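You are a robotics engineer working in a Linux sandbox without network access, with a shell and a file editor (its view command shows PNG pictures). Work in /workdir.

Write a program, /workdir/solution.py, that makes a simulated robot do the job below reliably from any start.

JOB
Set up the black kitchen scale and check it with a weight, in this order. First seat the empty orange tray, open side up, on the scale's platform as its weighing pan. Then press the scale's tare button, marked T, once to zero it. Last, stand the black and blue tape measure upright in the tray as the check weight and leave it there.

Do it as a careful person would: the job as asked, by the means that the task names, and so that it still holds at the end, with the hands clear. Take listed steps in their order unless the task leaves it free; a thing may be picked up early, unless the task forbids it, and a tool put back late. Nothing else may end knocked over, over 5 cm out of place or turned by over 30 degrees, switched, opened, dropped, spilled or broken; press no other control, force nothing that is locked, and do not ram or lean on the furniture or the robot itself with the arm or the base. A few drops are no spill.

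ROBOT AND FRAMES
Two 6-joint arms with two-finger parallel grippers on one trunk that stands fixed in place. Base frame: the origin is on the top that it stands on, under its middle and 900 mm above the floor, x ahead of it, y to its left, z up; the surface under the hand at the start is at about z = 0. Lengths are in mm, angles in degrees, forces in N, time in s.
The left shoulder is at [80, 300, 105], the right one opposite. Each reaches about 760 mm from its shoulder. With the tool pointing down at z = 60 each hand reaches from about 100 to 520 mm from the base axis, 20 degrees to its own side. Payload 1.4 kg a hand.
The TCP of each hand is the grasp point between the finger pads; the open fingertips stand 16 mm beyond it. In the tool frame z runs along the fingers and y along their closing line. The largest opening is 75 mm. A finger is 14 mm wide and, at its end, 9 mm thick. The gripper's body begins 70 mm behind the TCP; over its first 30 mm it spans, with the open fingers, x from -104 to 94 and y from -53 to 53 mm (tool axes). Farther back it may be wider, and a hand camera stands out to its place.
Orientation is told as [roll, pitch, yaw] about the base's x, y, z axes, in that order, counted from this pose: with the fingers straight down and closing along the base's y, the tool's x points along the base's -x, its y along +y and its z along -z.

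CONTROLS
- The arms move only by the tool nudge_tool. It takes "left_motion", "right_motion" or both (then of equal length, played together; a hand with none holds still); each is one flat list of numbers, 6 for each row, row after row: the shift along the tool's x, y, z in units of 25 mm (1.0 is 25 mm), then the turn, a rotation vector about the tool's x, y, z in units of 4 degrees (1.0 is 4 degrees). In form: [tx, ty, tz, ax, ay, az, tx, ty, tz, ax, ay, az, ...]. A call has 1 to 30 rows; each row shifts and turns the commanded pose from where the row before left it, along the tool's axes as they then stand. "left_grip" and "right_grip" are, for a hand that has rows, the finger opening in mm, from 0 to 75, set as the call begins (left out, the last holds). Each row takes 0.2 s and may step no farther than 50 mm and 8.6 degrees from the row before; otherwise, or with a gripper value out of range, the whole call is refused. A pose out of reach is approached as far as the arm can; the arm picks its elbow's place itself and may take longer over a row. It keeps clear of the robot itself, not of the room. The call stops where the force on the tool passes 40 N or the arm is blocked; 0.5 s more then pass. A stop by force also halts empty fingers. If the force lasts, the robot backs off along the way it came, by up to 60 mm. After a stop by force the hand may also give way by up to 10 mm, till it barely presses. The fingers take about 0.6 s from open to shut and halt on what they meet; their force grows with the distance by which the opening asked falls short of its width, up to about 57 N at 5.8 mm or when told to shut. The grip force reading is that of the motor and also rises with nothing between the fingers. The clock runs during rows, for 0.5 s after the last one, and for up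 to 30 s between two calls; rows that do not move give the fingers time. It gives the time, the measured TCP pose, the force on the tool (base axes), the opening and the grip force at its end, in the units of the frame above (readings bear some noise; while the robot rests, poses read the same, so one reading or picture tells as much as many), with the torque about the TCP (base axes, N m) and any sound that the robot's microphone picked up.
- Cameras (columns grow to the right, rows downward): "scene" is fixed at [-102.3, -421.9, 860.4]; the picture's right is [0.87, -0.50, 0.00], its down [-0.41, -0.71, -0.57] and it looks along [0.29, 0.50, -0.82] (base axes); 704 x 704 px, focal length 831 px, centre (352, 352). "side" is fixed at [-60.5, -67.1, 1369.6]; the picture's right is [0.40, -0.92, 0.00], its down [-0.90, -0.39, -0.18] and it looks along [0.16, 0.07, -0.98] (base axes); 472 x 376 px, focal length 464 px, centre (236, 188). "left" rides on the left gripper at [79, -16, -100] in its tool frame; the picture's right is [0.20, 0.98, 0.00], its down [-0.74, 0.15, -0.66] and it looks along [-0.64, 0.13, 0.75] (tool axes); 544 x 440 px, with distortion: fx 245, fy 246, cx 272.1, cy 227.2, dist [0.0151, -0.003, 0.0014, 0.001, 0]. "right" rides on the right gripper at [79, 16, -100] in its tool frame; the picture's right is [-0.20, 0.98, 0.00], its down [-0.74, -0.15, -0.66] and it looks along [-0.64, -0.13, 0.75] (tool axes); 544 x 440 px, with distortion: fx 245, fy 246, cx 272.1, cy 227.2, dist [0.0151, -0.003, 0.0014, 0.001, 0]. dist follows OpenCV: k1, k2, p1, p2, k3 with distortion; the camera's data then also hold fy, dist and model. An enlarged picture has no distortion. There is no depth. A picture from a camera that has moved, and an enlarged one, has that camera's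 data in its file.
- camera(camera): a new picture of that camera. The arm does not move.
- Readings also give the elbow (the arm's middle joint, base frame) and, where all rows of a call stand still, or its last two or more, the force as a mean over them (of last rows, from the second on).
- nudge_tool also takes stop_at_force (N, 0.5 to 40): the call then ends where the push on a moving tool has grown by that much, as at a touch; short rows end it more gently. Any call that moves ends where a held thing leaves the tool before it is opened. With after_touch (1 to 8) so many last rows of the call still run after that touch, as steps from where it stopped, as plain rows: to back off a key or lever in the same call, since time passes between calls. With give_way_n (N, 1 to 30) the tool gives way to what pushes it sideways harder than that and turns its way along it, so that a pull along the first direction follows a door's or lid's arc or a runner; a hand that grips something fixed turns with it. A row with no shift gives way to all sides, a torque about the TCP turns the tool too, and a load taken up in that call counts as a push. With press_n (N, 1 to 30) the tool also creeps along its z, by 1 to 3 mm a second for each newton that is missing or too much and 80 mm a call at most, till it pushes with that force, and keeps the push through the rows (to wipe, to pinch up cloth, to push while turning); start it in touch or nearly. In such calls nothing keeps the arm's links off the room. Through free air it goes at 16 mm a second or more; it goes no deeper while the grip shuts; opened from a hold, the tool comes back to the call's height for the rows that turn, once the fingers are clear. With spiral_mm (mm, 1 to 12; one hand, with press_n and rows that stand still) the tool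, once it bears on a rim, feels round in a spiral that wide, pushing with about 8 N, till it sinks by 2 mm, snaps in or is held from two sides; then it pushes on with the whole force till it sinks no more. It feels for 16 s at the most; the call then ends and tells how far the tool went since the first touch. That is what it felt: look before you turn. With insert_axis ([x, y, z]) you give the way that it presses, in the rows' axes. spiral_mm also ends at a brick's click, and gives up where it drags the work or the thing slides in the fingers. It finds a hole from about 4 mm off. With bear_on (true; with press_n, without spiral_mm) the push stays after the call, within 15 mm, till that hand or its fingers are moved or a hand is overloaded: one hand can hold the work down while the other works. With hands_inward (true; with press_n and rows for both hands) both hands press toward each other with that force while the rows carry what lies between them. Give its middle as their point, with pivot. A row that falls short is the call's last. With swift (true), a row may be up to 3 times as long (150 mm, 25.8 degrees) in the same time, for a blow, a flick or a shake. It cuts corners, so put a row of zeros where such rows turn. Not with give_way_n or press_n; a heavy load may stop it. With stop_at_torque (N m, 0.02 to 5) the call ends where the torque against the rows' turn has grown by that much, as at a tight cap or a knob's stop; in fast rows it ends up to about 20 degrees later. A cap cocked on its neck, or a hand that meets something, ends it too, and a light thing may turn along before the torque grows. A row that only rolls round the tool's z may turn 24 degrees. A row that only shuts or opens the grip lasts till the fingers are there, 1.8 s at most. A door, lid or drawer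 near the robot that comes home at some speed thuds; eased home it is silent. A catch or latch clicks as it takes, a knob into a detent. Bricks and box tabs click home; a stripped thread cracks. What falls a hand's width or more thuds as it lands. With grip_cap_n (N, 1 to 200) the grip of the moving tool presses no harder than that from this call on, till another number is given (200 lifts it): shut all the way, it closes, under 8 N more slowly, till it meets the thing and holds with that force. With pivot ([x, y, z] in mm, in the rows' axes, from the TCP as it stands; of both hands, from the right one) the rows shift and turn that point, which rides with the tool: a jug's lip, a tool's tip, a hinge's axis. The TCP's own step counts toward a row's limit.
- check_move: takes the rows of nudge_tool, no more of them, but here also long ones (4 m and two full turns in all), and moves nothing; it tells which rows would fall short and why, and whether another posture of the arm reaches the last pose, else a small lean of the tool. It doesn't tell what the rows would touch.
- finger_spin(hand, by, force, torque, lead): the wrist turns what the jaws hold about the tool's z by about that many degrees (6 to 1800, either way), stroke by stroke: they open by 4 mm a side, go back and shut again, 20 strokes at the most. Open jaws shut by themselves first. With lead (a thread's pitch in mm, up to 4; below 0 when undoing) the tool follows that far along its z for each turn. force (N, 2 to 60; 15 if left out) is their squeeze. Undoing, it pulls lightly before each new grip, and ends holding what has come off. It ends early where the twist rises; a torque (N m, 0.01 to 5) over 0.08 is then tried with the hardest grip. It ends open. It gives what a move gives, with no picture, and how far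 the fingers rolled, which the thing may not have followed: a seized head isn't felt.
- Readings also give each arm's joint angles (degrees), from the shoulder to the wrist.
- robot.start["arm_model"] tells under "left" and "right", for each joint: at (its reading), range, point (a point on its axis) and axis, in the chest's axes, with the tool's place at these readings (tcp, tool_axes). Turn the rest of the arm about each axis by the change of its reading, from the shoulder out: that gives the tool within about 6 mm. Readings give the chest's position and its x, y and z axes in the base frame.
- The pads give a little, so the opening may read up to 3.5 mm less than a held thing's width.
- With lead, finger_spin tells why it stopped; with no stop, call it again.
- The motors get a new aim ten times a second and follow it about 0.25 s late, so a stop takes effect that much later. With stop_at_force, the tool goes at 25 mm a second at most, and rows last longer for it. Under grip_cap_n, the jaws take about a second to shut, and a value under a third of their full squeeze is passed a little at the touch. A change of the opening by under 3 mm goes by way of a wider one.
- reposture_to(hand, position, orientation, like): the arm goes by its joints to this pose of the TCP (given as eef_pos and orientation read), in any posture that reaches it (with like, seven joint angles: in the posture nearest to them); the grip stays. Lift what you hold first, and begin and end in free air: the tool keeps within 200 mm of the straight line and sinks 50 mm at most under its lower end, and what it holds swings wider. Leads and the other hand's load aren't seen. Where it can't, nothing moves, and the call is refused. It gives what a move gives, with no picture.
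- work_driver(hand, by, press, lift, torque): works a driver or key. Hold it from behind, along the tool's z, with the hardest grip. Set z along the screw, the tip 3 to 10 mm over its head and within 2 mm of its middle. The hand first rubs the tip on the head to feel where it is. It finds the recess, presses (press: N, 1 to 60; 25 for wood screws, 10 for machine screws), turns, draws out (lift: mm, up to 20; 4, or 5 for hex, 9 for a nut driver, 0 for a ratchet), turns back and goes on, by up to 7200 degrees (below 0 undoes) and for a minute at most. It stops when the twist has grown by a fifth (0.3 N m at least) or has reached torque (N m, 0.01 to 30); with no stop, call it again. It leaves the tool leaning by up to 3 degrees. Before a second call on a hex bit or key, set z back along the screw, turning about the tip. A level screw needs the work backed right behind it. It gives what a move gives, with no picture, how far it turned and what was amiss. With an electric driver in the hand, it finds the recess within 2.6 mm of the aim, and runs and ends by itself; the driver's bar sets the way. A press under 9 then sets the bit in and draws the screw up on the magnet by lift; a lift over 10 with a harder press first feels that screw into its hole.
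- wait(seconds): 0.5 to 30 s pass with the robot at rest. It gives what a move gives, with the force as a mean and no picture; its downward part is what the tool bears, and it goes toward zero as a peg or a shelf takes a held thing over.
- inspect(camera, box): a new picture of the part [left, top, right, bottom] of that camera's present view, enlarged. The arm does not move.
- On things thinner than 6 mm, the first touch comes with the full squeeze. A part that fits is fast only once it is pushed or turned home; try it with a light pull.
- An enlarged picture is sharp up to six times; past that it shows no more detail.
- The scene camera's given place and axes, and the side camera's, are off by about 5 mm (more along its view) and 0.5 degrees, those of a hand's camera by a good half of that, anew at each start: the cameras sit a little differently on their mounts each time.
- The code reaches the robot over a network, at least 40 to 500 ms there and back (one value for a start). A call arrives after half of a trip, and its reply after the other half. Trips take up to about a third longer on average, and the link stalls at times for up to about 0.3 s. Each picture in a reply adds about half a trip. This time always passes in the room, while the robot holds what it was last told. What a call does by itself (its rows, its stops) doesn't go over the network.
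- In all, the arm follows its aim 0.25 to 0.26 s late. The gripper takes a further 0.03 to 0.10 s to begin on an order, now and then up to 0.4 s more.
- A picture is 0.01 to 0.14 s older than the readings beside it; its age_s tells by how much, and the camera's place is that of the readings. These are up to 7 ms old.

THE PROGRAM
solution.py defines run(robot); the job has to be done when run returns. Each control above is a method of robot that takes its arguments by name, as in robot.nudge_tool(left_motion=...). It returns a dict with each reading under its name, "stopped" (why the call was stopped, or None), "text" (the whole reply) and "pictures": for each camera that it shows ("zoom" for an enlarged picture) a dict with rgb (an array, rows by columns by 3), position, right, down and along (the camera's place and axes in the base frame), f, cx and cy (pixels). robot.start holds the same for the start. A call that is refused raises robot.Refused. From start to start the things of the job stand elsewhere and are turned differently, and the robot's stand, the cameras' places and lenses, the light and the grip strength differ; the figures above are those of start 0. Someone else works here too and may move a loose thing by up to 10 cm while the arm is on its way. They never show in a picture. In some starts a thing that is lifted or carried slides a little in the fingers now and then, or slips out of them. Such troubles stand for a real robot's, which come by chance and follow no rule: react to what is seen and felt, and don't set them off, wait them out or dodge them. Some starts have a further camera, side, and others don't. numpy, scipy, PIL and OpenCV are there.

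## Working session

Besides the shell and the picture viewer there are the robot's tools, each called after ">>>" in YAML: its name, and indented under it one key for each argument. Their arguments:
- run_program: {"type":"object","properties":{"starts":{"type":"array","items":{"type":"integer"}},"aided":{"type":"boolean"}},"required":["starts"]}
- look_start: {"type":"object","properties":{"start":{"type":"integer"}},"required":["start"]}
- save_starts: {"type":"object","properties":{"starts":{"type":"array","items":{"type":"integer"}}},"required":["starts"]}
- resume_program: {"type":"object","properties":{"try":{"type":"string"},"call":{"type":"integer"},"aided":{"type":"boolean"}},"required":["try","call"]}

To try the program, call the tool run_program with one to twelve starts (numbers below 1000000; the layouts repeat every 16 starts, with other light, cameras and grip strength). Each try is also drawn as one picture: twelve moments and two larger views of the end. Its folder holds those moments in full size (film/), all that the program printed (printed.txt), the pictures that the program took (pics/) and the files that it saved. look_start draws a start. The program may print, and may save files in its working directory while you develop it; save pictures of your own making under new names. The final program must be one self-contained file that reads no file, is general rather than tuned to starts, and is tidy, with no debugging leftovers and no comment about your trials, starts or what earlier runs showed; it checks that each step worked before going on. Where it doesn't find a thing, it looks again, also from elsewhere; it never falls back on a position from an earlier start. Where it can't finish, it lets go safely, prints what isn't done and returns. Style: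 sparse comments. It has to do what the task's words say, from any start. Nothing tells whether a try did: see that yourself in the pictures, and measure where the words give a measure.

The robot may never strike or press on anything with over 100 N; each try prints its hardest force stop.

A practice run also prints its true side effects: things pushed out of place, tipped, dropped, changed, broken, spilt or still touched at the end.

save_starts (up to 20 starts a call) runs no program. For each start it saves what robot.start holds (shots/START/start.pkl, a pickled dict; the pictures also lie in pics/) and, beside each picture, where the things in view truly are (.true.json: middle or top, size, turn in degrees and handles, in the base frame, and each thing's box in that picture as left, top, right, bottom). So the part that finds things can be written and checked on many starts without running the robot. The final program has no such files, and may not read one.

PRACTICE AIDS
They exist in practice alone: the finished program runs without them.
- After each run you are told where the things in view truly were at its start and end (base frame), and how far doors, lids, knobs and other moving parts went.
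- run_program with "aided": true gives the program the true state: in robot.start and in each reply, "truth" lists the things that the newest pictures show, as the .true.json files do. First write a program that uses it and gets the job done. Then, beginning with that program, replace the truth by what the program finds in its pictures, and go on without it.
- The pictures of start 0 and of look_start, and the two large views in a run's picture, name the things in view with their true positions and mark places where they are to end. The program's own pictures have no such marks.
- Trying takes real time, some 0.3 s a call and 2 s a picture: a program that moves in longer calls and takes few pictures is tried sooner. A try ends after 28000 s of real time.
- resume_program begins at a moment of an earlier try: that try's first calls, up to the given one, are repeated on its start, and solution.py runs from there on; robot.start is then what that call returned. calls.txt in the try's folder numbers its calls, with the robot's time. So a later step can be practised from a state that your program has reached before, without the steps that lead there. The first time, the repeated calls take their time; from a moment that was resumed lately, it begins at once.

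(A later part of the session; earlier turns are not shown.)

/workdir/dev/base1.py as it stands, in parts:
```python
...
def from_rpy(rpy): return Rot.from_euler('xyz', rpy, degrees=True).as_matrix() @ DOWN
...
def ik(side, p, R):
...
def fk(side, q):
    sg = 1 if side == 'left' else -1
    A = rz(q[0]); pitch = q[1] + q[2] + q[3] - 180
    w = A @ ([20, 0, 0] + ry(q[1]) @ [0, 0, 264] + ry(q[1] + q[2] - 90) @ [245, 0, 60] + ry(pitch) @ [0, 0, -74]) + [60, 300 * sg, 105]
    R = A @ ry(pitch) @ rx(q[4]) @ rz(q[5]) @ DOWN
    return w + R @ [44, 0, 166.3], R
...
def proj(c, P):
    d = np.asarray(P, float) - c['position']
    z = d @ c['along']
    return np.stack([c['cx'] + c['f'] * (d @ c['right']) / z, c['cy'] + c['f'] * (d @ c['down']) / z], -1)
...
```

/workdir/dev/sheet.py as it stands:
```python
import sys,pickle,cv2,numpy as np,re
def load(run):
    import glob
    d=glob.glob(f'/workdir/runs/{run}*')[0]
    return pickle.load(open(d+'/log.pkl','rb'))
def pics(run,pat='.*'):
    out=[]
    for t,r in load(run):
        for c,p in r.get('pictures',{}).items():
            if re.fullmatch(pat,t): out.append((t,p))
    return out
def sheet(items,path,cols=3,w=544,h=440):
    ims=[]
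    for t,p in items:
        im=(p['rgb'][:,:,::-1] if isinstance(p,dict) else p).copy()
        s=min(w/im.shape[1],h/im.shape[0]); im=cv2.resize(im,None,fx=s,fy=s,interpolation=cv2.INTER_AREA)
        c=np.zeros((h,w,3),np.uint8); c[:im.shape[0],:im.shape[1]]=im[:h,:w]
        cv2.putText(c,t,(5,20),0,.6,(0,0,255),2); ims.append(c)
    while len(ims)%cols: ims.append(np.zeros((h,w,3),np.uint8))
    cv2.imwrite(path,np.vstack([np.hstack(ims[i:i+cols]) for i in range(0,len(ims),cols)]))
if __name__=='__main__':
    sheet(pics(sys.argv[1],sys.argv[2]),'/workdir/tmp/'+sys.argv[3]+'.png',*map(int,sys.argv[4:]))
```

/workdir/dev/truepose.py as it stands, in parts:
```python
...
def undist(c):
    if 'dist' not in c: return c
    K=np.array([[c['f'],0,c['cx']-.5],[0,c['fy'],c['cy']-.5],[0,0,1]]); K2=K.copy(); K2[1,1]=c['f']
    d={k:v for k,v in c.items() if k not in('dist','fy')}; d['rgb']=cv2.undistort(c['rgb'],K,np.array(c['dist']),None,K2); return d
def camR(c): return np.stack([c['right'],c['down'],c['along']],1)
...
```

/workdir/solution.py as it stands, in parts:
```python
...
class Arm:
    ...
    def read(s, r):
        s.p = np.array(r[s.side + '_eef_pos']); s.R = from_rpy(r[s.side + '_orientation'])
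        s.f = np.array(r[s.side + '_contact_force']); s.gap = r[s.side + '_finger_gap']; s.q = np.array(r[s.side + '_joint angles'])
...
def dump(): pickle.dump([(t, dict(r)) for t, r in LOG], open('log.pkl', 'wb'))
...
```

View /workdir/tmp/a.png

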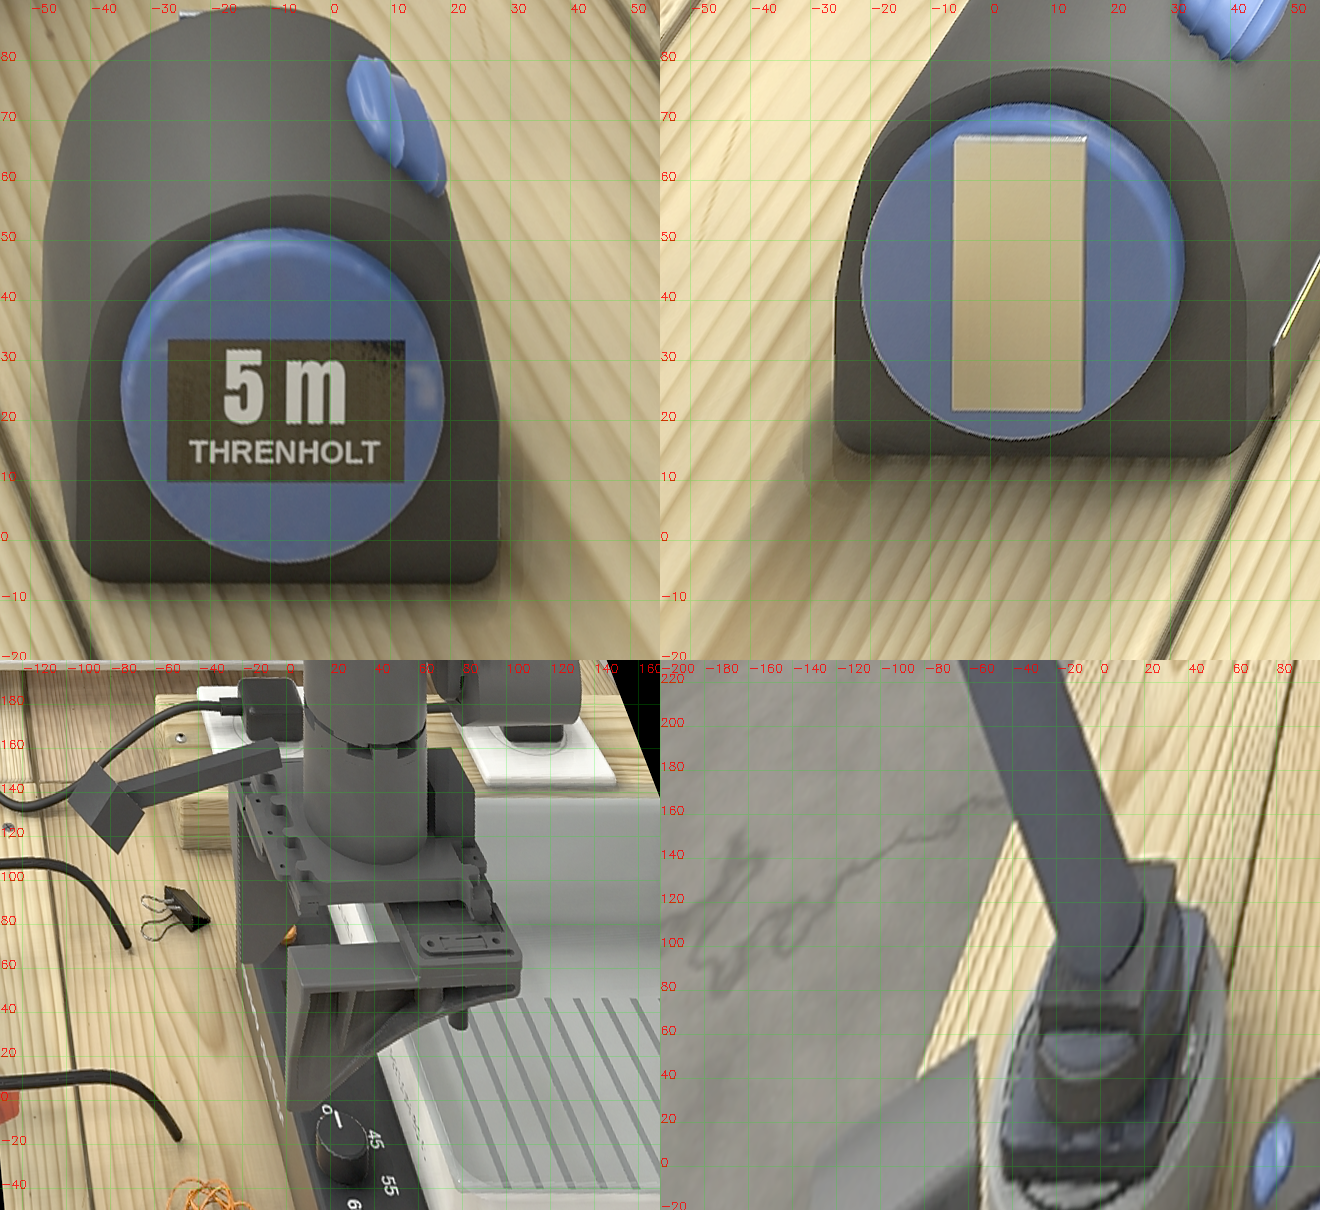

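```bash
cd /workdir/dev
cat > col.py <<'EOF'
from truepose import *
import json
np.set_printoptions(precision=2)
def samp(c,P):
    u=proj(c,P).astype(int); H,W=c['rgb'].shape[:2]
    ok=(u[:,0]>=0)&(u[:,0]<W)&(u[:,1]>=0)&(u[:,1]<H); u=u[ok]
    return c['rgb'][u[:,1],u[:,0]].astype(float)+1
def f(v): return np.array([np.log(v[...,0]/v[...,1]),np.log(v[...,2]/v[...,1]),np.log(v[...,1])]).T
for i in range(0,32):
    s=pickle.load(open(f'../shots/{i}/start.pkl','rb'))
    for cam in ['scene','side']:
        if (i+(cam=='side'))%3: continue
        c=s['pictures'][cam]
        T={o['name']:o for o in json.load(open(f'../shots/{i}/pics/000_{cam}.true.json'))['things']}
        g=np.stack(np.meshgrid(np.arange(-80,200,7),np.arange(-250,250,7),[0]),-1).reshape(-1,3)
        v=f(samp(c,g)); w=v[(v[:,0]-v[:,1]>.3)&(v[:,2]>4.3)]; wood=np.median(w,0)
        g=np.stack(np.meshgrid(np.arange(-40,40,4),np.arange(-25,25,4),[0]),-1).reshape(-1,3)
        tr=np.median(f(samp(c,g+T['printed tray']['centre'])),0)-wood
        sc=np.median(f(samp(c,g+T['kitchen scale pan']['top'])),0)-wood
        tp=f(samp(c,g*.3+T['tape measure']['centre']+[0,0,25])); tp=np.median(tp,0)-wood
        print(i,cam,'wood',wood,'sd',w.std(0),'tray',tr,'scale',sc,'tape',tp)
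for i in range(0,32,4):
    s=pickle.load(open(f'../shots/{i}/start.pkl','rb'))
    for cam in ['left','right']:
        im=s['pictures'][cam]['rgb'].astype(float)+1
        v=f(im[:150].reshape(-1,3)); w=v[(v[:,0]-v[:,1]>.3)&(v[:,2]>4.3)]
        print(i,cam,'wood',np.median(w,0),'grip',np.median(f(im[385:435,200:350].reshape(-1,3)),0))
for t,p in pics('004','[LR]\\d'):
    im=p['rgb'].astype(float)+1; v=f(im[:150].reshape(-1,3)); w=v[(v[:,0]-v[:,1]>.3)&(v[:,0]-v[:,1]<.8)&(v[:,2]>4.)]
    print(t,'wood',np.median(w,0),'grip',np.median(f(im[385:435,200:350].reshape(-1,3)),0))
EOF
python3 col.py
```

```text
0 scene wood [ 0.13 -0.27  5.24] sd [0.09 0.11 0.23] tray [ 0.34 -0.4  -0.31] scale [-0.11  0.3  -1.15] tape [-0.1   0.25 -0.7 ]
2 side wood [ 0.14 -0.34  5.04] sd [0.06 0.07 0.2 ] tray [ 0.33 -0.31 -0.22] scale [-0.1   0.3  -1.15] tape [-0.1   0.25 -0.74]
3 scene wood [ 0.17 -0.35  5.27] sd [0.07 0.09 0.21] tray [ 0.34 -0.42 -0.28] scale [-0.12  0.29 -0.37] tape [-0.09  0.24 -0.84]
5 side wood [ 0.12 -0.27  5.22] sd [0.06 0.06 0.18] tray [ 0.32 -0.31 -0.25] scale [-0.11  0.3  -1.21] tape [-0.1   0.26 -0.78]
6 scene wood [ 0.1  -0.31  5.24] sd [0.07 0.09 0.21] tray [ 0.37 -0.47 -0.31] scale [-0.12  0.31 -0.84] tape [-0.1   0.26 -0.85]
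8 side wood [ 0.13 -0.29  5.17] sd [0.05 0.07 0.21] tray [ 0.33 -0.34 -0.27] scale [-0.11  0.29 -1.13] tape [-0.1   0.25 -0.84]
9 scene wood [ 0.12 -0.31  5.06] sd [0.07 0.1  0.21] tray [ 0.35 -0.35 -0.28] scale [-0.12  0.34 -1.45] tape [-0.11  0.27 -0.81]
11 side wood [ 0.16 -0.33  5.28] sd [0.07 0.07 0.2 ] tray [ 0.31 -0.29 -0.25] scale [-0.07  0.28 -1.31] tape [-0.07  0.23 -0.76]
12 scene wood [ 0.11 -0.26  5.06] sd [0.07 0.09 0.17] tray [ 0.36 -0.42 -0.29] scale [-0.13  0.33 -1.03] tape [-0.11  0.27 -0.74]
14 side wood [ 0.29 -0.41  5.2 ] sd [0.15 0.15 0.28] tray [ 0.17 -0.25 -0.12] scale [ 0.02  0.26 -1.27] tape [-0.    0.23 -0.7 ]
15 scene wood [ 0.16 -0.3   5.14] sd [0.07 0.11 0.19] tray [ 0.37 -0.45 -0.33] scale [-0.15  0.29  0.4 ] tape [-0.12  0.34 -0.76]
17 side wood [ 0.12 -0.33  5.09] sd [0.06 0.06 0.19] tray [ 0.31 -0.33 -0.27] scale [-0.09  0.28 -1.33] tape [-0.09  0.26 -0.74]
18 scene wood [ 0.1  -0.24  5.16] sd [0.06 0.08 0.2 ] tray [ 0.35 -0.42 -0.22] scale [-0.13  0.33 -0.83] tape [-0.11  0.28 -0.75]
20 side wood [ 0.09 -0.27  5.05] sd [0.13 0.11 0.21] tray [ 0.28 -0.2  -0.03] scale [-0.11  0.34 -1.22] tape [-0.12  0.29 -0.56]
21 scene wood [ 0.12 -0.27  5.21] sd [0.07 0.09 0.19] tray [ 0.33 -0.4  -0.26] scale [-0.12  0.32 -1.24] tape [-0.1   0.25 -0.87]
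23 side wood [ 0.08 -0.26  5.1 ] sd [0.01 0.04 0.15] tray [ 0.37 -0.33 -0.53] scale [-0.11  0.32 -1.44] tape [-0.11  0.26 -0.81]
24 scene wood [ 0.15 -0.3   5.23] sd [0.07 0.1  0.21] tray [ 0.31 -0.23 -0.28] scale [-0.1   0.26 -1.1 ] tape [-0.29  0.67 -0.76]
26 side wood [ 0.12 -0.28  5.26] sd [0.06 0.07 0.22] tray [ 0.32 -0.3  -0.23] scale [-0.09  0.29 -1.29] tape [-0.09  0.25 -0.71]
27 scene wood [ 0.1  -0.29  5.11] sd [0.08 0.12 0.22] tray [ 0.36 -0.42 -0.32] scale [-0.12  0.32 -1.05] tape [-0.09  0.25 -0.9 ]
29 side wood [ 0.11 -0.31  5.06] sd [0.05 0.06 0.18] tray [ 0.32 -0.31 -0.26] scale [-0.09  0.29 -1.32] tape [-0.1   0.24 -0.75]
30 scene wood [ 0.1  -0.35  5.14] sd [0.11 0.16 0.25] tray [ 0.34 -0.48 -0.21] scale [-0.13  0.3  -0.86] tape [-0.11  0.26 -0.76]
0 left wood [ 0.16 -0.31  5.02] grip [ 0.   -0.01  4.03]
0 right wood [ 0.12 -0.29  4.88] grip [-0.04  0.02  4.01]
4 left wood [ 0.16 -0.37  4.89] grip [ 0.02 -0.08  3.99]
4 right wood [ 0.18 -0.38  4.96] grip [ 0.04 -0.08  4.14]
8 left wood [ 0.18 -0.35  5.02] grip [ 0.06 -0.09  4.2 ]
8 right wood [ 0.15 -0.35  4.9 ] grip [-0.01 -0.04  4.19]
12 left wood [ 0.14 -0.26  4.9 ] grip [0.   0.04 4.09]
12 right wood [ 0.2 -0.3  5. ] grip [0.07 0.   4.06]
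16 left wood [ 0.16 -0.32  4.88] grip [ 0.02 -0.03  4.03]
16 right wood [ 0.17 -0.32  5.02] grip [ 0.02 -0.01  4.25]
20 left wood [ 0.13 -0.28  5.01] grip [-0.02  0.02  4.06]
20 right wood [ 0.1  -0.25  5.02] grip [-0.06  0.06  4.28]
24 left wood [ 0.13 -0.29  5.15] grip [0.   0.   4.32]
24 right wood [ 0.17 -0.32  4.84] grip [0.02 0.   3.99]
28 left wood [ 0.14 -0.24  4.92] grip [-0.02  0.08  4.03]
28 right wood [ 0.12 -0.26  4.8 ] grip [-0.04  0.07  3.95]
L0 wood [ 0.15 -0.31  4.91] grip [ 0.   -0.01  3.93]
L1 wood [ 0.14 -0.31  4.84] grip [0.   0.   3.99]
L2 wood [ 0.14 -0.31  4.91] grip [ 0.   -0.01  4.11]
L3 wood [ 0.15 -0.31  5.06] grip [ 0.01 -0.02  3.89]
L4 wood [ 0.14 -0.31  5.  ] grip [ 0.   -0.01  4.11]
L5 wood [ 0.14 -0.31  4.92] grip [ 0.   -0.01  4.01]
L6 wood [ 0.14 -0.31  4.93] grip [ 0.   -0.01  4.01]
L7 wood [ 0.17 -0.33  4.71] grip [ 0.   -0.02  3.91]
L8 wood [ 0.17 -0.33  4.67] grip [ 0.02 -0.02  3.85]
L9 wood [ 0.16 -0.33  4.72] grip [ 0.02 -0.02  3.93]
R0 wood [ 0.12 -0.29  5.02] grip [-0.04  0.02  4.06]
R1 wood [ 0.13 -0.31  4.96] grip [-0.04  0.02  3.99]
R2 wood [ 0.13 -0.29  4.94] grip [-0.03  0.01  3.93]
R3 wood [ 0.14 -0.31  4.67] grip [-0.03  0.    3.66]
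R4 wood [ 0.12 -0.29  4.98] grip [-0.04  0.02  4.04]
R5 wood [ 0.1  -0.29  5.03] grip [-0.04  0.02  4.04]
R6 wood [ 0.1  -0.28  5.12] grip [-0.04  0.02  4.11]
R7 wood [ 0.1  -0.28  5.19] grip [-0.04  0.02  4.22]
R8 wood [ 0.1  -0.27  5.19] grip [-0.04  0.02  4.25]
R9 wood [ 0.1  -0.29  5.04] grip [-0.04  0.02  3.91]
```

```bash
cd /workdir/dev
python3 -c "
from truepose import *
for cam in ['left','right']:
    ims=[];crops=[]
    for i in range(32):
        s=pickle.load(open(f'../shots/{i}/start.pkl','rb')); c=undist(s['pictures'][cam]); ims.append(c['rgb'][:,:,::-1])
        R=from_rpy(s[cam+'_orientation']); p=np.array(s[cam+'_eef_pos'])
        if i<2: print(cam,R.T@(c['position']-p),(R.T@camR(c)).T*100)
        if i<12:
            cr=[]
            for sy in (-1,1):
                u=proj(c,p+R@[0,sy*37.5,16]); x,y=np.round(u).astype(int)
                k=cv2.resize(ims[-1][y-20:y+20,x-20:x+20],None,fx=3,fy=3,interpolation=cv2.INTER_CUBIC); k=(255*(k/255)**.6).astype(np.uint8); cv2.circle(k,(60,60),2,(0,0,255),-1); cr.append(k)
            crops.append(np.vstack(cr))
    m=np.median(ims,0).astype(np.uint8); m=(255*(m/255)**.6).astype(np.uint8)
    if cam=='left': A=[np.hstack(crops)]; B=[m]
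    else: A.append(np.hstack(crops)); B.append(m)
B=cv2.resize(np.hstack(B),(1440,582))
cv2.imwrite('../tmp/a.png',np.vstack(A+[B]))
"
```

```text
left [ 78.8 -16.5 -99.3] [[ 20.2  97.9   0.1]
 [-74.   15.4 -65.5]
 [-64.2  13.2  75.6]]
left [ 79.3 -16.5 -99.1] [[ 20.2  97.9   0. ]
 [-73.9  15.2 -65.6]
 [-64.3  13.2  75.5]]
right [  78.3   16.6 -100.4] [[-20.2  97.9   0.1]
 [-73.9 -15.1 -65.6]
 [-64.3 -13.3  75.5]]
right [  78.    15.3 -100.6] [[-20.3  97.9  -0.1]
 [-73.9 -15.4 -65.6]
 [-64.2 -13.3  75.5]]
```

View /workdir/tmp/a.png

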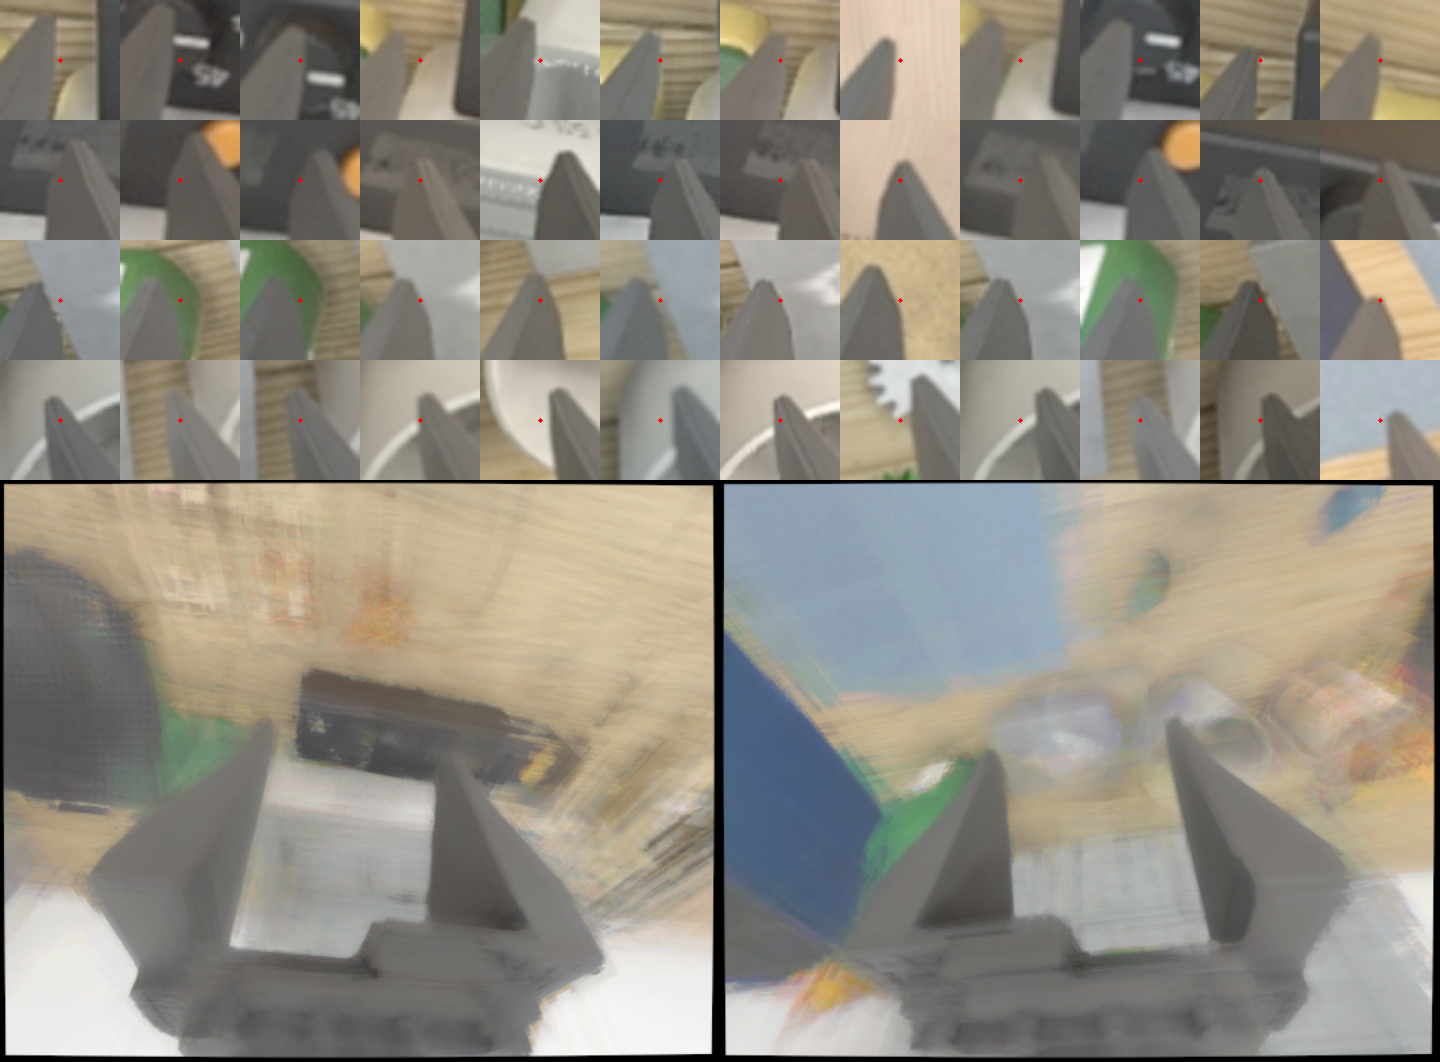

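```bash
cd /workdir/dev
cat > fitq.py <<'EOF'
from truepose import *
from scipy.optimize import least_squares
T=pickle.load(open('true_004.pkl','rb'))
for side,tags in (('left',['L0','L1','L2','L3','L4','L7']),('right',['R0','R1','R2','R3','R4','R5','R7','R9'])):
    D=[];last=None
    for t,r in load('004'):
        if 'time_s' in r: last=r
        if t in tags and side in r.get('pictures',{}):
            c=r['pictures'][side]; p=np.array(last[side+'_eef_pos']); R=from_rpy(last[side+'_orientation'])
            D.append((ik(side,p,R),R.T@(c['position']-p),R.T@camR(c),T[t]['position'],camR(T[t])))
    def res(x,show=False):
        o=[]
        for q,cp,cR,tp,tR in D:
            p,R=fk(side,q+x[:6]); e=np.r_[p+R@(cp+x[6:9])-tp,Rot.from_matrix(R@cR@tR.T).as_rotvec(degrees=True)*3]
            if show: print('  ',e[:3],e[3:]/3)
            o.append(e)
        return np.r_[np.concatenate(o),x[:6]/3,x[6:]/2]
    x=least_squares(res,np.zeros(9)).x; print(side,x); res(x,True)
EOF
python3 fitq.py
```

```text
left [-1.6 -0.2  0.4 -0.3  3.4 -2.7 -2.6  1.7  0.9]
   [ 1.4  0.4 -0. ] [-0. -0. -0.]
   [1.2 1.1 0.4] [0.2 0.3 0.1]
   [1.2 0.5 0.8] [0.5 0.5 0.1]
   [-1.6  1.5 -0.1] [-0.9  0.2 -0.2]
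   [ 0.3 -1.4 -0.1] [ 0.9 -0.7  0.3]
   [-2.5 -0.3 -1. ] [-0.8 -0.1 -0.2]
right [ 0.2  0.1  0.8  0.5 -0.2 -0.7  0.6  0.3 -2.6]
   [ 1.8 -0.9  0.4] [-0.2  0.4  0.1]
   [-1.4 -1.1  0.3] [ 1.1 -0.1  0.1]
   [-0.4 -0.8  2.4] [ 0.5  0.4 -0.2]
   [ 1.6  0.4 -0.5] [ 0.2  0.4 -0.3]
   [ 1.3 -1.5 -0.2] [0.  0.4 0.4]
   [-2.9  0.2 -1.7] [-0.1 -0.7  0.1]
   [-1.3  0.7 -0.9] [-0.8  0.3 -0. ]
   [-1.2  3.  -0.1] [-0.1 -0.3  0.4]
```

```bash
cd /workdir/dev
cat > p1_geom.py <<'EOF'
"""Seat the tray on the kitchen scale, tare it, and stand the tape measure in the tray.

Lengths are in mm and angles in degrees; a pose is a 4x4 matrix in the base frame.
"""
import itertools
import math
from collections import namedtuple

import cv2
import numpy as np
from scipy import ndimage
from scipy.spatial.transform import Rotation

# ---------------------------------------------------------------- geometry


def turn(axis, angle):
    i, j = {'x': (1, 2), 'y': (2, 0), 'z': (0, 1)}[axis]
    c, s = math.cos(math.radians(angle)), math.sin(math.radians(angle))
    T = np.eye(4)
    T[i, i], T[i, j], T[j, i], T[j, j] = c, -s, s, c
    return T


def shift(x=0.0, y=0.0, z=0.0):
    T = np.eye(4)
    T[:3, 3] = x, y, z
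    return T


def twist(rotvec):
    T = np.eye(4)
    T[:3, :3] = cv2.Rodrigues(np.radians(np.asarray(rotvec, float)))[0]
    return T


def inv(T):
    out = np.eye(4)
    out[:3, :3] = T[:3, :3].T
    out[:3, 3] = -T[:3, :3].T @ T[:3, 3]
    return out


def carry(T, points):
    return np.asarray(points, float) @ T[:3, :3].T + T[:3, 3]


def place(T):
    return T[:3, 3]


def heading(T):
    return math.degrees(math.atan2(T[1, 0], T[0, 0]))


def lean(T):
    return math.degrees(math.acos(np.clip(T[2, 2], -1, 1)))


def rotvec(A, B):
    return Rotation.from_matrix(A[:3, :3].T @ B[:3, :3]).as_rotvec(degrees=True)


def apart(A, B):
    return np.linalg.norm(place(A) - place(B)), np.linalg.norm(rotvec(A, B))


def blend(A, B, s):
    T = A @ twist(rotvec(A, B) * s)
    T[:3, 3] = place(A) + (place(B) - place(A)) * s
    return T


def block(xs, ys, zs):
    return np.array(list(itertools.product(xs, ys, zs)), float)


def slab(length, width, radius, zs):
    """Corner points of a rounded rectangle at the heights zs."""
    return np.array([(sx * (length / 2 - radius + radius * math.cos(a)), sy * (width / 2 - radius + radius * math.sin(a)), z)
                     for sx in (-1, 1) for sy in (-1, 1) for a in np.linspace(0, math.pi / 2, 6) for z in zs])


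def wheel(x, z, radius, ys):
    return np.array([(x + radius * math.cos(a), y, z + radius * math.sin(a))
                     for a in np.arange(0, 2 * math.pi, math.pi / 12) for y in ys])


def strut(a, b, spacing=14.0):
    return np.linspace(a, b, 2 + int(math.dist(a, b) / spacing))


# ---------------------------------------------------------------- the robot

DOWN = np.diag([-1.0, 1.0, -1.0, 1.0])
SIDES = {'left': 1, 'right': -1}
UPPER_ARM, FOREARM, WRIST = 264.0, (245.0, 0.0, 60.0), 74.0
TOOL = shift(44.0, 0.0, 166.3)
JOINT_LOW = np.array([-148.0, -88.0, 2.0, -88.0, -88.0, -118.0])
JOINT_HIGH = np.array([148.0, 118.0, 175.0, 88.0, 88.0, 118.0])
FINGERTIP = 16.0


def pointing(yaw, tilt):
    """Tool turned by yaw, its fingers swung forward by tilt from straight down."""
    return turn('z', yaw) @ turn('y', -tilt) @ DOWN


def foot(side):
    return np.array([60.0, 300.0 * SIDES[side], 0.0])


def links(side, q):
    """Frames of the shoulder, elbow, wrist pitch joint, wrist centre and tool."""
    shoulder = shift(*foot(side)) @ turn('z', q[0]) @ shift(20, 0, 105) @ turn('y', q[1])
    elbow = shoulder @ shift(z=UPPER_ARM) @ turn('y', q[2] - 90)
    pitch = elbow @ shift(*FOREARM) @ turn('y', q[3] - 90)
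    wrist = pitch @ shift(z=-WRIST)
    return shoulder, elbow, pitch, wrist, wrist @ turn('x', q[4]) @ turn('z', q[5]) @ DOWN @ TOOL


def forward(side, q):
    return links(side, q)[-1]


def inverse(side, T, stretch=508.0):
    """Joint angles for a tool pose, or None if the wrist would be farther out than stretch."""
    x, y, z = place(T @ inv(TOOL)) - foot(side)
    azimuth = math.degrees(math.atan2(y, x))
    R = turn('z', -azimuth) @ T @ DOWN
    pitch = math.atan2(R[0, 2], R[2, 2])
    r, h = math.hypot(x, y) - 20 + WRIST * math.sin(pitch), z - 105 + WRIST * math.cos(pitch)
    d, fore = math.hypot(r, h), math.hypot(*FOREARM)
    if not 60 < d < stretch:
        return None
    lift = math.atan2(r, h) - math.acos((UPPER_ARM ** 2 + d * d - fore ** 2) / (2 * UPPER_ARM * d))
    bend = math.pi + math.atan2(FOREARM[2], FOREARM[0]) - math.acos((UPPER_ARM ** 2 + fore ** 2 - d * d) / (2 * UPPER_ARM * fore))
    rest = lift, bend, pitch + math.pi - lift - bend, -math.asin(np.clip(R[1, 2], -1, 1)), math.atan2(R[1, 0], R[1, 1])
    return np.array([azimuth, *np.degrees(rest)])


# A piece is the convex hull of its points, grown by its radius.
Piece = namedtuple('Piece', 'points radius')


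def finger_pieces(gap):
    pieces = []
    for s in (-1, 1):
        inner, tip, root = s * gap / 2, s * (gap / 2 + 6), s * (gap / 2 + 24)
        edges = [((7, tip, 16), (7, root, -62)), ((-7, tip, 16), (-55, root, -52)),
                 ((7, inner, 16), (7, inner, -62)), ((-7, inner, 16), (-52, inner, -40))]
        pieces.append(Piece(np.vstack([strut(a, b) for a, b in edges]), 0.0))
    return pieces


def palm_pieces(side, gap):
    s = -SIDES[side]
    return [Piece(block((-104, -78, -52), (s * (gap / 2 - 20), s * (gap / 2 + 24)), (-54, -72)), 0.0),
            Piece(block((-96, -72, -48, -24, 2), (-50, -25, 0, 25, 50), (-70, -95)), 0.0),
            Piece(strut((-44, 0, -115), (-44, 0, -180)), 31.0)]


def camera_pieces(side):
    y = -16 * SIDES[side]
    return [Piece(np.array([[82.0, y, -103.0]]), 19.0), Piece(strut((70, y, -108), (0, y, -128)), 8.0)]


def link_pieces(side, q):
    shoulder, elbow, pitch, wrist, _ = links(side, q)
    return [Piece(strut(foot(side) + (0, 0, 30), place(shoulder), 30), 46.0),
            Piece(strut(place(shoulder), place(elbow), 30), 40.0),
            Piece(carry(elbow, strut((0, 0, 0), (40, 0, 55), 30)), 50.0),
            Piece(carry(elbow, strut((40, 0, 60), FOREARM, 30)), 38.0),
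            Piece(np.vstack([strut(place(pitch), place(wrist), 30), carry(wrist, strut((30, 0, 0), (70, 0, 0), 30))]), 40.0)]


def moved(T, pieces):
    return [Piece(carry(T, p.points), p.radius) for p in pieces]


MAST_FOOT = [(51.0, 40.0), (44.0, 56.0), (34.0, 96.0)]
MAST_POLE = Piece(strut((3, 0, 95), (-170, 0, 600), 15), 21.0)
EOF
cat > p2_vision.py <<'EOF'

# ---------------------------------------------------------------- the things

# A part is convex and of one colour; facing is None for a main body, else the way its face looks.
Part = namedtuple('Part', 'points colour facing weight')
Model = namedtuple('Model', 'name parts stances middle radius symmetry grain')

TRAY_LENGTH, TRAY_WIDTH, TRAY_HEIGHT, TRAY_WALL = 150.0, 110.0, 30.0, 3.0
TRAY = Model('tray', [Part(slab(TRAY_LENGTH, TRAY_WIDTH, 10, (1, TRAY_HEIGHT)), 'orange', None, 1.0)],
             [np.eye(4)], np.array([0, 0, 15.0]), 93.0, 180, 3.0)

SCALE_TOP = 18.0
PLATFORM = np.array([18.0, 0.0, SCALE_TOP])
BUTTON = np.array([-86.0, -55.0, 21.0])
DISPLAY = block((-98.2, -73.8), (-30.2, 30.2), (SCALE_TOP,))
SCALE = Model('scale', [Part(slab(220, 170, 18, (12, SCALE_TOP)), 'dark', None, 1.0), Part(DISPLAY, 'pale', (0, 0, 1), 0.6)],
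              [np.eye(4)], np.array([0, 0, SCALE_TOP]), 139.0, 360, 3.0)

TAPE_PROFILE = [(32, 0), (35, 3), (35, 27), (33, 39), (30, 47.5), (25, 55), (18.5, 60), (11, 63.2), (3, 64.6)]
TAPE_CASE = np.array([(s * x, y, z) for x, z in TAPE_PROFILE for s in (-1, 1) for y in (-15.5, 15.5)], float)
TAPE_LOCK = carry(shift(20.5, 0, 59) @ turn('y', 42), slab(18, 16, 6, (0, 4.5)))
TAPE = Model('tape measure',
             [Part(TAPE_CASE, 'dark', None, 1.0), Part(TAPE_LOCK, 'blue', (0.67, 0, 0.74), 0.4),
              Part(wheel(-1, 31, 27, (-15.5, -18.5)), 'blue', (0, -1, 0), 0.3),
              Part(wheel(-1, 31, 27, (15.5, 18.5)), 'blue', (0, 1, 0), 0.3),
              Part(block((-21, 19), (-18.5,), (18, 43)), None, (0, -1, 0), 0.0),
              Part(block((-12, 10), (18.5, 20), (7, 54)), None, (0, 1, 0), 0.0)],
             [np.eye(4), shift(0, 32, 18.5) @ turn('x', 90), shift(0, -32, 20) @ turn('x', -90)],
             np.array([0, 0, 32.0]), 50.0, 360, 1.5)


# ---------------------------------------------------------------- pictures

WOOD = np.array([0.13, -0.30, 5.1])


def ramp(x, low, high):
    return np.clip((x - low) / (high - low), 0, 1)


def hull(uv):
    return cv2.convexHull(uv.astype(np.float32), returnPoints=False).ravel()


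def fill(image, uv, value, grow=0.0):
    outline = np.round(np.clip(uv[hull(uv)] - 0.5, -3e4, 3e4) * 8).astype(np.int32)
    cv2.fillConvexPoly(image, outline, value, cv2.LINE_8, 3)
    if grow >= 0.5:
        cv2.polylines(image, [np.vstack([outline, outline[:1]])], False, value, min(int(2 * grow + 1), 500), cv2.LINE_8, 3)


def wood_tone(tone, start):
    """Log colour of the bench top, against which all colours are judged."""
    pixels = tone[::3, ::3].reshape(-1, 3)
    pixels = pixels[(pixels[:, 2] > start[2] - 0.7) & (pixels[:, 0] - pixels[:, 1] > 0.6 * (start[0] - start[1]))]
    for window in (0.16, 0.1, 0.07):
        near = pixels[(np.abs(pixels[:, :2] - start[:2]) < window).all(1)]
        if len(near) < tone.size / 27 * 0.04:
            break
        start = np.median(near, 0)
    return start


class View:
    """An undistorted picture with its camera, its colour maps and what the robot hides in it."""

    def __init__(self, picture, tone=WOOD):
        self.f, self.centre = picture['f'], np.array([picture['cx'], picture['cy']])
        self.pose = np.eye(4)
        self.pose[:3] = np.stack([picture[k] for k in ('right', 'down', 'along', 'position')], 1)
        self.pose[:3, :3] = Rotation.from_matrix(self.pose[:3, :3]).as_matrix()
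        rgb = np.ascontiguousarray(picture['rgb'])
        self.size = np.array(rgb.shape[1::-1])
        self.depth = np.full(rgb.shape[:2], 1e5, np.float32)
        if 'dist' in picture:
            ideal = np.array([[self.f, 0, self.centre[0] - 0.5], [0, self.f, self.centre[1] - 0.5], [0, 0, 1]])
            real = ideal.copy()
            real[1, 1] = picture.get('fy', self.f)
            lens = real, np.asarray(picture['dist'], float), None, ideal
            self.depth[cv2.undistort(np.full(rgb.shape[:2], 255, np.uint8), *lens) < 255] = 0
            rgb = cv2.undistort(rgb, *lens)
        self.rgb = rgb
        r, g, b = np.moveaxis(np.log(cv2.GaussianBlur(rgb.astype(np.float32), (0, 0), 0.7) + 2), 2, 0)
        logs = np.stack([r - g, b - g, g], 2)
        self.tone = wood_tone(logs, tone)
        red, blue, light = np.moveaxis(logs - self.tone.astype(np.float32), 2, 0)
        dark = ramp(2.5 * np.minimum(blue, 0.6) - light, 0.65, 1.15) * ramp(red, 0.3, 0.15)
        self.maps = {
            'orange': ramp(red - blue, 0.25, 0.5) * ramp(red, 0.08, 0.2) * ramp(blue, 0.1, 0.0),
            'dark': dark,
            'blue': ramp(blue - red, 0.6, 0.95) * ramp(red, -0.1, -0.2) * ramp(light, -1.5, -1.2),
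            'pale': ramp(light, -0.75, -0.3) * ramp(blue - red, 0.15, 0.3) * ramp(blue, 0.5, 0.4),
            'purple': ramp(blue, 0.6, 0.8) * ramp(red, 0.05, 0.15)}

    def project(self, points, pose=None):
        local = carry(inv(self.pose if pose is None else pose), points)
        depth = np.maximum(local[..., 2], 5.0)
        return self.centre + self.f * local[..., :2] / depth[..., None], depth

    def hide(self, pieces, margin):
        for points, radius in pieces:
            uv, depth = self.project(points)
            ahead = depth > radius + 20
            if ahead.any():
                cover = np.zeros(self.depth.shape, np.uint8)
                fill(cover, uv[ahead], 1, (radius + margin) * self.f / np.median(depth[ahead]))
                self.depth[cover > 0] = np.minimum(self.depth[cover > 0], np.median(depth[ahead]))

    def sample(self, image, uv):
        uv = (uv - 0.5).astype(np.float32)
        return cv2.remap(image, uv[..., 0], uv[..., 1], cv2.INTER_LINEAR)

    def visible(self, uv, depth):
        uv = (uv - 0.5).astype(np.float32)
        return (cv2.remap(self.depth, uv[..., 0], uv[..., 1], cv2.INTER_NEAREST) > depth) & (depth > 5)

    def overhead(self, corner, cells, grain, height):
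        """Colour maps and visibility, resampled on a level grid whose columns run along x."""
        x, y = np.meshgrid(*(corner[k] + (np.arange(cells[k]) + 0.5) * grain for k in (0, 1)))
        uv, depth = self.project(np.stack([x, y, np.full_like(x, height)], -1))
        seen = self.visible(uv, depth).astype(np.float32)
        return {name: self.sample(image, uv) * seen for name, image in self.maps.items()}, seen


def front_to_back(model, pose, eye):
    toward = carry(inv(pose), eye)
    def layer(part):
        return 0 if part.facing is None else np.sign(np.dot(part.facing, toward - part.points.mean(0)))
    return sorted((p for p in model.parts if p.colour or layer(p) > 0), key=lambda p: (-layer(p), p.colour is not None))


def stencil(model, pose, eye, half):
    """How the thing should look on the level grid through its middle: (colour, sign, weight, mask) terms."""
    middle = carry(pose, model.middle)
    labels = np.zeros((2 * half, 2 * half), np.uint8)
    parts = front_to_back(model, pose, eye)[::-1]
    for index, part in enumerate(parts, 1):
        rays = carry(pose, part.points) - eye
        flat = eye[:2] + rays[:, :2] * ((middle[2] - eye[2]) / np.minimum(rays[:, 2:], -5))
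        fill(labels, (flat - middle[:2]) / model.grain + half, index)
    halo = cv2.dilate(labels, np.ones((9, 9), np.uint8)).astype(bool) & (labels == 0)
    terms = [(model.parts[0].colour, -1, 1.0, halo)]
    for index, part in enumerate(parts, 1):
        mask = labels == index
        if part.colour:
            terms.append((part.colour, 1, part.weight * min(mask.sum() / 60, 1), mask))
        if part.facing is None and len(parts) > 1:
            terms.append((model.parts[1].colour, -1, 0.5, mask))
    return terms


def match(view, model, spot, floor, reach, stances, yaws=None):
    """Best (score, pose) of the thing standing on the height floor within reach of spot."""
    eye, best = place(view.pose), (-1.0, None)
    for stance in stances:
        middle = carry(stance, model.middle) + (spot[0], spot[1], floor)
        ray = middle - eye
        slant = min(np.linalg.norm(ray) / max(-ray[2], 1), 4)
        half, slack = int((model.radius + 35 * slant) / model.grain), int(reach / model.grain)
        maps, seen = view.overhead(middle[:2] - (half + slack) * model.grain, (2 * (half + slack),) * 2, model.grain, middle[2])
        for yaw in np.arange(0, model.symmetry, 10) if yaws is None else yaws:
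            pose = shift(spot[0], spot[1], floor) @ turn('z', yaw) @ stance
            total, weights = 0.0, 0.0
            for colour, sign, weight, mask in stencil(model, pose, eye, half):
                if weight > 0 and mask.any():
                    mask = mask.astype(np.float32) / mask.sum()
                    share = cv2.matchTemplate(seen, mask, cv2.TM_CCORR)
                    total += sign * weight * (2 * cv2.matchTemplate(maps[colour], mask, cv2.TM_CCORR) - share) / np.maximum(share, 0.4)
                    weights += weight
            row, col = np.unravel_index(np.argmax(total), total.shape)
            if total[row, col] / weights > best[0]:
                best = total[row, col] / weights, shift((col - slack) * model.grain, (row - slack) * model.grain) @ pose
    return best


def likely_spots(view, model, count=4):
    """Places on the bench where the colours of the thing gather."""
    grain, corner = 4.0, np.array([-160.0, -880.0])
    maps, seen = view.overhead(corner, (230, 440), grain, model.middle[2])
    def mean(name, width):
        size = (int(width / grain),) * 2
        return cv2.blur(maps[name], size) / np.maximum(cv2.blur(seen, size), 0.4)
    colour = model.parts[0].colour
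    score = mean(colour, model.radius) - 0.6 * mean(colour, 2.6 * model.radius)
    if model is TAPE:
        score *= ramp(mean('blue', 70), 0.005, 0.04) * ramp(mean('blue', 60), 0.7, 0.5)
    rows, cols = np.nonzero((score == ndimage.maximum_filter(score, int(model.radius / grain))) & (score > 0.12))
    order = np.argsort(-score[rows, cols])[:count]
    return corner + (np.stack([cols[order], rows[order]], 1) + 0.5) * grain


def edges(view, model, pose, camera, search):
    """Points of the thing's outlines, their normals in the picture, the edges found along these, and their clearness."""
    found, nearer = [], []
    for part in front_to_back(model, pose, place(camera)):
        uv, depth = view.project(carry(pose, part.points), camera)
        ring = hull(uv)
        outline, solid = uv[ring], part.points[ring]
        steps = np.roll(outline, -1, 0) - outline
        lengths = np.linalg.norm(steps, axis=1) + 1e-9
        if part.colour:
            pixel = view.f / np.median(depth)
            marks = np.linspace(0, lengths.sum(), int(np.clip(lengths.sum() / pixel / (1.3 * model.grain), 8, 200)), endpoint=False)
            k = np.searchsorted(np.cumsum(lengths), marks, 'right')
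            t = (marks - np.cumsum(lengths)[k] + lengths[k]) / lengths[k]
            near, far = depth[ring][k], np.roll(depth[ring], -1)[k]
            points = solid[k] + (t * near / (t * near + (1 - t) * far))[:, None] * (np.roll(solid, -1, 0) - solid)[k]
            at, depth = view.project(carry(pose, points), camera)
            normals = steps[k][:, ::-1] * (1, -1) / lengths[k][:, None]
            normals *= np.sign(((at - outline.mean(0)) * normals).sum(1))[:, None]
            free = np.array([all(cv2.pointPolygonTest(o, tuple(p), True) < -pixel for o in nearer) for p in at])
            step = np.maximum(0.5 * view.f / depth, 0.5)
            span = max(int(search * pixel / np.median(step)), 3)
            line = at[:, None] + np.arange(-span - 4, span + 5)[None, :, None] * (step[:, None] * normals)[:, None]
            seen = view.visible(line, depth[:, None] + 10)
            drop = ndimage.correlate1d(view.sample(view.maps[part.colour], line), np.array([1, 2, 2, 3, 0, -3, -2, -2, -1]) / 8, 1)
            drop = (drop * ndimage.minimum_filter1d(seen, 9, 1))[:, 4:-4]
            offsets = np.arange(-span, span + 1)
            peak = np.argmax(drop * (1 - 0.3 * (offsets / span) ** 2), 1)
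            around = np.clip(drop - 0.6 * drop[np.arange(len(at)), peak][:, None], 0, None) * (np.abs(offsets - offsets[peak][:, None]) <= 3)
            offset = (around * offsets).sum(1) / np.maximum(around.sum(1), 1e-6)
            clear = ramp(drop[np.arange(len(at)), peak], 0.2, 0.5)
            keep = free & (seen[:, span:span + 9].all(1) | (clear > 0))
            found.append([a[keep] for a in (points, normals, at + (offset * step)[:, None] * normals, clear)])
        nearer.append(outline.astype(np.float32))
    return [np.concatenate(a) for a in zip(*found)]


Fit = namedtuple('Fit', 'pose x cov support length')


def fit(view, model, poses, cov, searches=(12, 8, 5, 3, 2)):
    """Fit outlines to edges. poses(x) gives the poses of the thing and the camera; x has mean zero and covariance cov."""
    x, prior = np.zeros(len(cov)), np.linalg.inv(cov)
    hessian, support, length = prior, 0.0, 0.0
    for search in np.repeat(searches, 2):
        points, normals, targets, clear = edges(view, model, *poses(x), search)
        if len(points) < 8:
            return Fit(poses(x)[0], x, cov, 0.0, 0.0)
        def misses(x):
            pose, camera = poses(x)
            uv, depth = view.project(carry(pose, points), camera)
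            return ((uv - targets) * normals).sum(1) * depth / view.f
        miss = misses(x)
        slopes = np.stack([(misses(x + 0.01 * e) - miss) / 0.01 for e in np.eye(len(x))], 1)
        weight = clear / (1 + (miss / (0.5 * search)) ** 2) / 2.5 ** 2
        hessian = prior + slopes.T @ (weight[:, None] * slopes)
        x = x - np.linalg.solve(hessian, prior @ x + slopes.T @ (weight * miss))
        good = clear * (np.abs(misses(x)) < 2.0)
        support, length = good.mean(), good.sum() * 1.3 * model.grain
    return Fit(poses(x)[0], x, np.linalg.inv(hessian), support, length)


def displaced(model, pose, x):
    """The pose shifted by x[:3] and turned about its middle by x[3:], along the base's axes."""
    middle = carry(pose, model.middle)
    return shift(*(middle + x[:3])) @ twist(x[3:6]) @ shift(*-middle) @ pose


def fit_fixed(view, model, pose, sway=0.3):
    return fit(view, model, lambda x: (displaced(model, pose, x), view.pose), np.diag([20, 20, 0.3, sway, sway, 20]) ** 2)
EOF
cat > build.py <<'EOF'
import sys
parts=['p1_geom.py','p2_vision.py','p3_motion.py','p4_job.py']
import os
src='\n'.join(open('/workdir/dev/'+p).read() for p in parts if os.path.exists('/workdir/dev/'+p))
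open('/workdir/dev/sol.py','w').write(src)
for extra in sys.argv[1:]: src+='\n'+open('/workdir/dev/'+extra).read()
open('/workdir/solution.py','w').write(src)
EOF
cat > vis.py <<'EOF'
import pickle,json,glob,sys,time
from sol import *
import sheet as S
np.set_printoptions(precision=1,suppress=True,linewidth=200)
def q_of(r,side):
    a=r[side+'_joint angles']; s=SIDES[side]
    return np.array([-s*a[0],a[1],a[3],a[4],s*(a[5]-90),s*a[6]])
def robot_pieces(r,own=None):
    out=[MAST_POLE]+[Piece(slab(2*a,2*a,a,(0,h)),0) for a,h in MAST_FOOT]
    for side in SIDES:
        q=q_of(r,side); T=forward(side,q); g=r[side+'_finger_gap']
        out+=moved(T,finger_pieces(g)+palm_pieces(side,g)+([] if own==side else camera_pieces(side)))+link_pieces(side,q)
    return out
def draw(view,items,cam=None,mask=True):
    im=view.rgb[:,:,::-1].copy()
    if mask:
        cs,_=cv2.findContours((view.depth<1e4).astype(np.uint8),cv2.RETR_LIST,cv2.CHAIN_APPROX_NONE); cv2.drawContours(im,cs,-1,(255,0,255),1)
    for model,pose in items:
        for p in model.parts:
            uv,_=view.project(carry(pose,p.points),cam); cv2.polylines(im,[np.round((uv[hull(uv)]-.5)*8).astype(np.int32)],True,(0,255,0) if p.facing is None else (0,255,255),1,cv2.LINE_AA,3)
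    return im
def truth(things):
    T={o['name']:o for o in things}; out={}
    if 'printed tray' in T: o=T['printed tray']; out['tray']=shift(*o['centre'])@turn('z',o['yaw'])@shift(z=-15)
    if 'tape measure' in T: o=T['tape measure']; out['tape measure']=shift(*o['centre'])@turn('z',o['yaw'])@shift(z=-33)
    if 'kitchen scale pan' in T: o=T['kitchen scale pan']; out['scale']=shift(*(o['top']-PLATFORM))
    return out
EOF
cat > t_scene.py <<'EOF'
from vis import *
cam=sys.argv[1]; ims=[]
for i in range(int(sys.argv[2]),int(sys.argv[3])):
    s=pickle.load(open(f'../shots/{i}/start.pkl','rb')); tr=truth(json.load(open(f'../shots/{i}/pics/000_side.true.json'))['things'])
    t0=time.time(); v=View(s['pictures'][cam]); v.hide(robot_pieces(s),4); items=[]; line=f'{i:2d}'
    for m in (SCALE,TRAY,TAPE):
        c=sorted([match(v,m,sp,0,m.radius*.4,m.stances[:1]) for sp in likely_spots(v,m)],key=lambda a:-a[0])
        if not c: line+=' | none'; continue
        f=fit_fixed(v,m,c[0][1]); items.append((m,f.pose))
        dy=(heading(f.pose)-heading(tr[m.name])+m.symmetry/2)%m.symmetry-m.symmetry/2
        line+=f" | {c[0][0]:.2f} ({c[1][0] if len(c)>1 else 0:.2f}) sup {f.support:.2f} len {f.length:3.0f} d {place(f.pose)[0]-place(tr[m.name])[0]:4.0f} {place(f.pose)[1]-place(tr[m.name])[1]:4.0f} {dy:5.1f}"
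    print(line,f'{time.time()-t0:.1f}s'); ims.append((str(i),draw(v,items)))
pickle.dump(ims,open('/workdir/tmp/ims.pkl','wb'))
EOF
python3 build.py; python3 t_scene.py scene 0 32
```

```text
Traceback (most recent call last):
  File "/workdir/dev/t_scene.py", line 7, in <module>
    c=sorted([match(v,m,sp,0,m.radius*.4,m.stances[:1]) for sp in likely_spots(v,m)],key=lambda a:-a[0])
              ~~~~~^^^^^^^^^^^^^^^^^^^^^^^^^^^^^^^^^^^^
  File "/workdir/dev/sol.py", line 350, in match
    share = cv2.matchTemplate(seen, mask, cv2.TM_CCORR)
cv2.error: OpenCV(4.12.0) /io/opencv/modules/imgproc/src/templmatch.cpp:1168: error: (-215:Assertion failed) (depth == CV_8U || depth == CV_32F) && type == _templ.type() && _img.dims() <= 2 in function 'matchTemplate'
```

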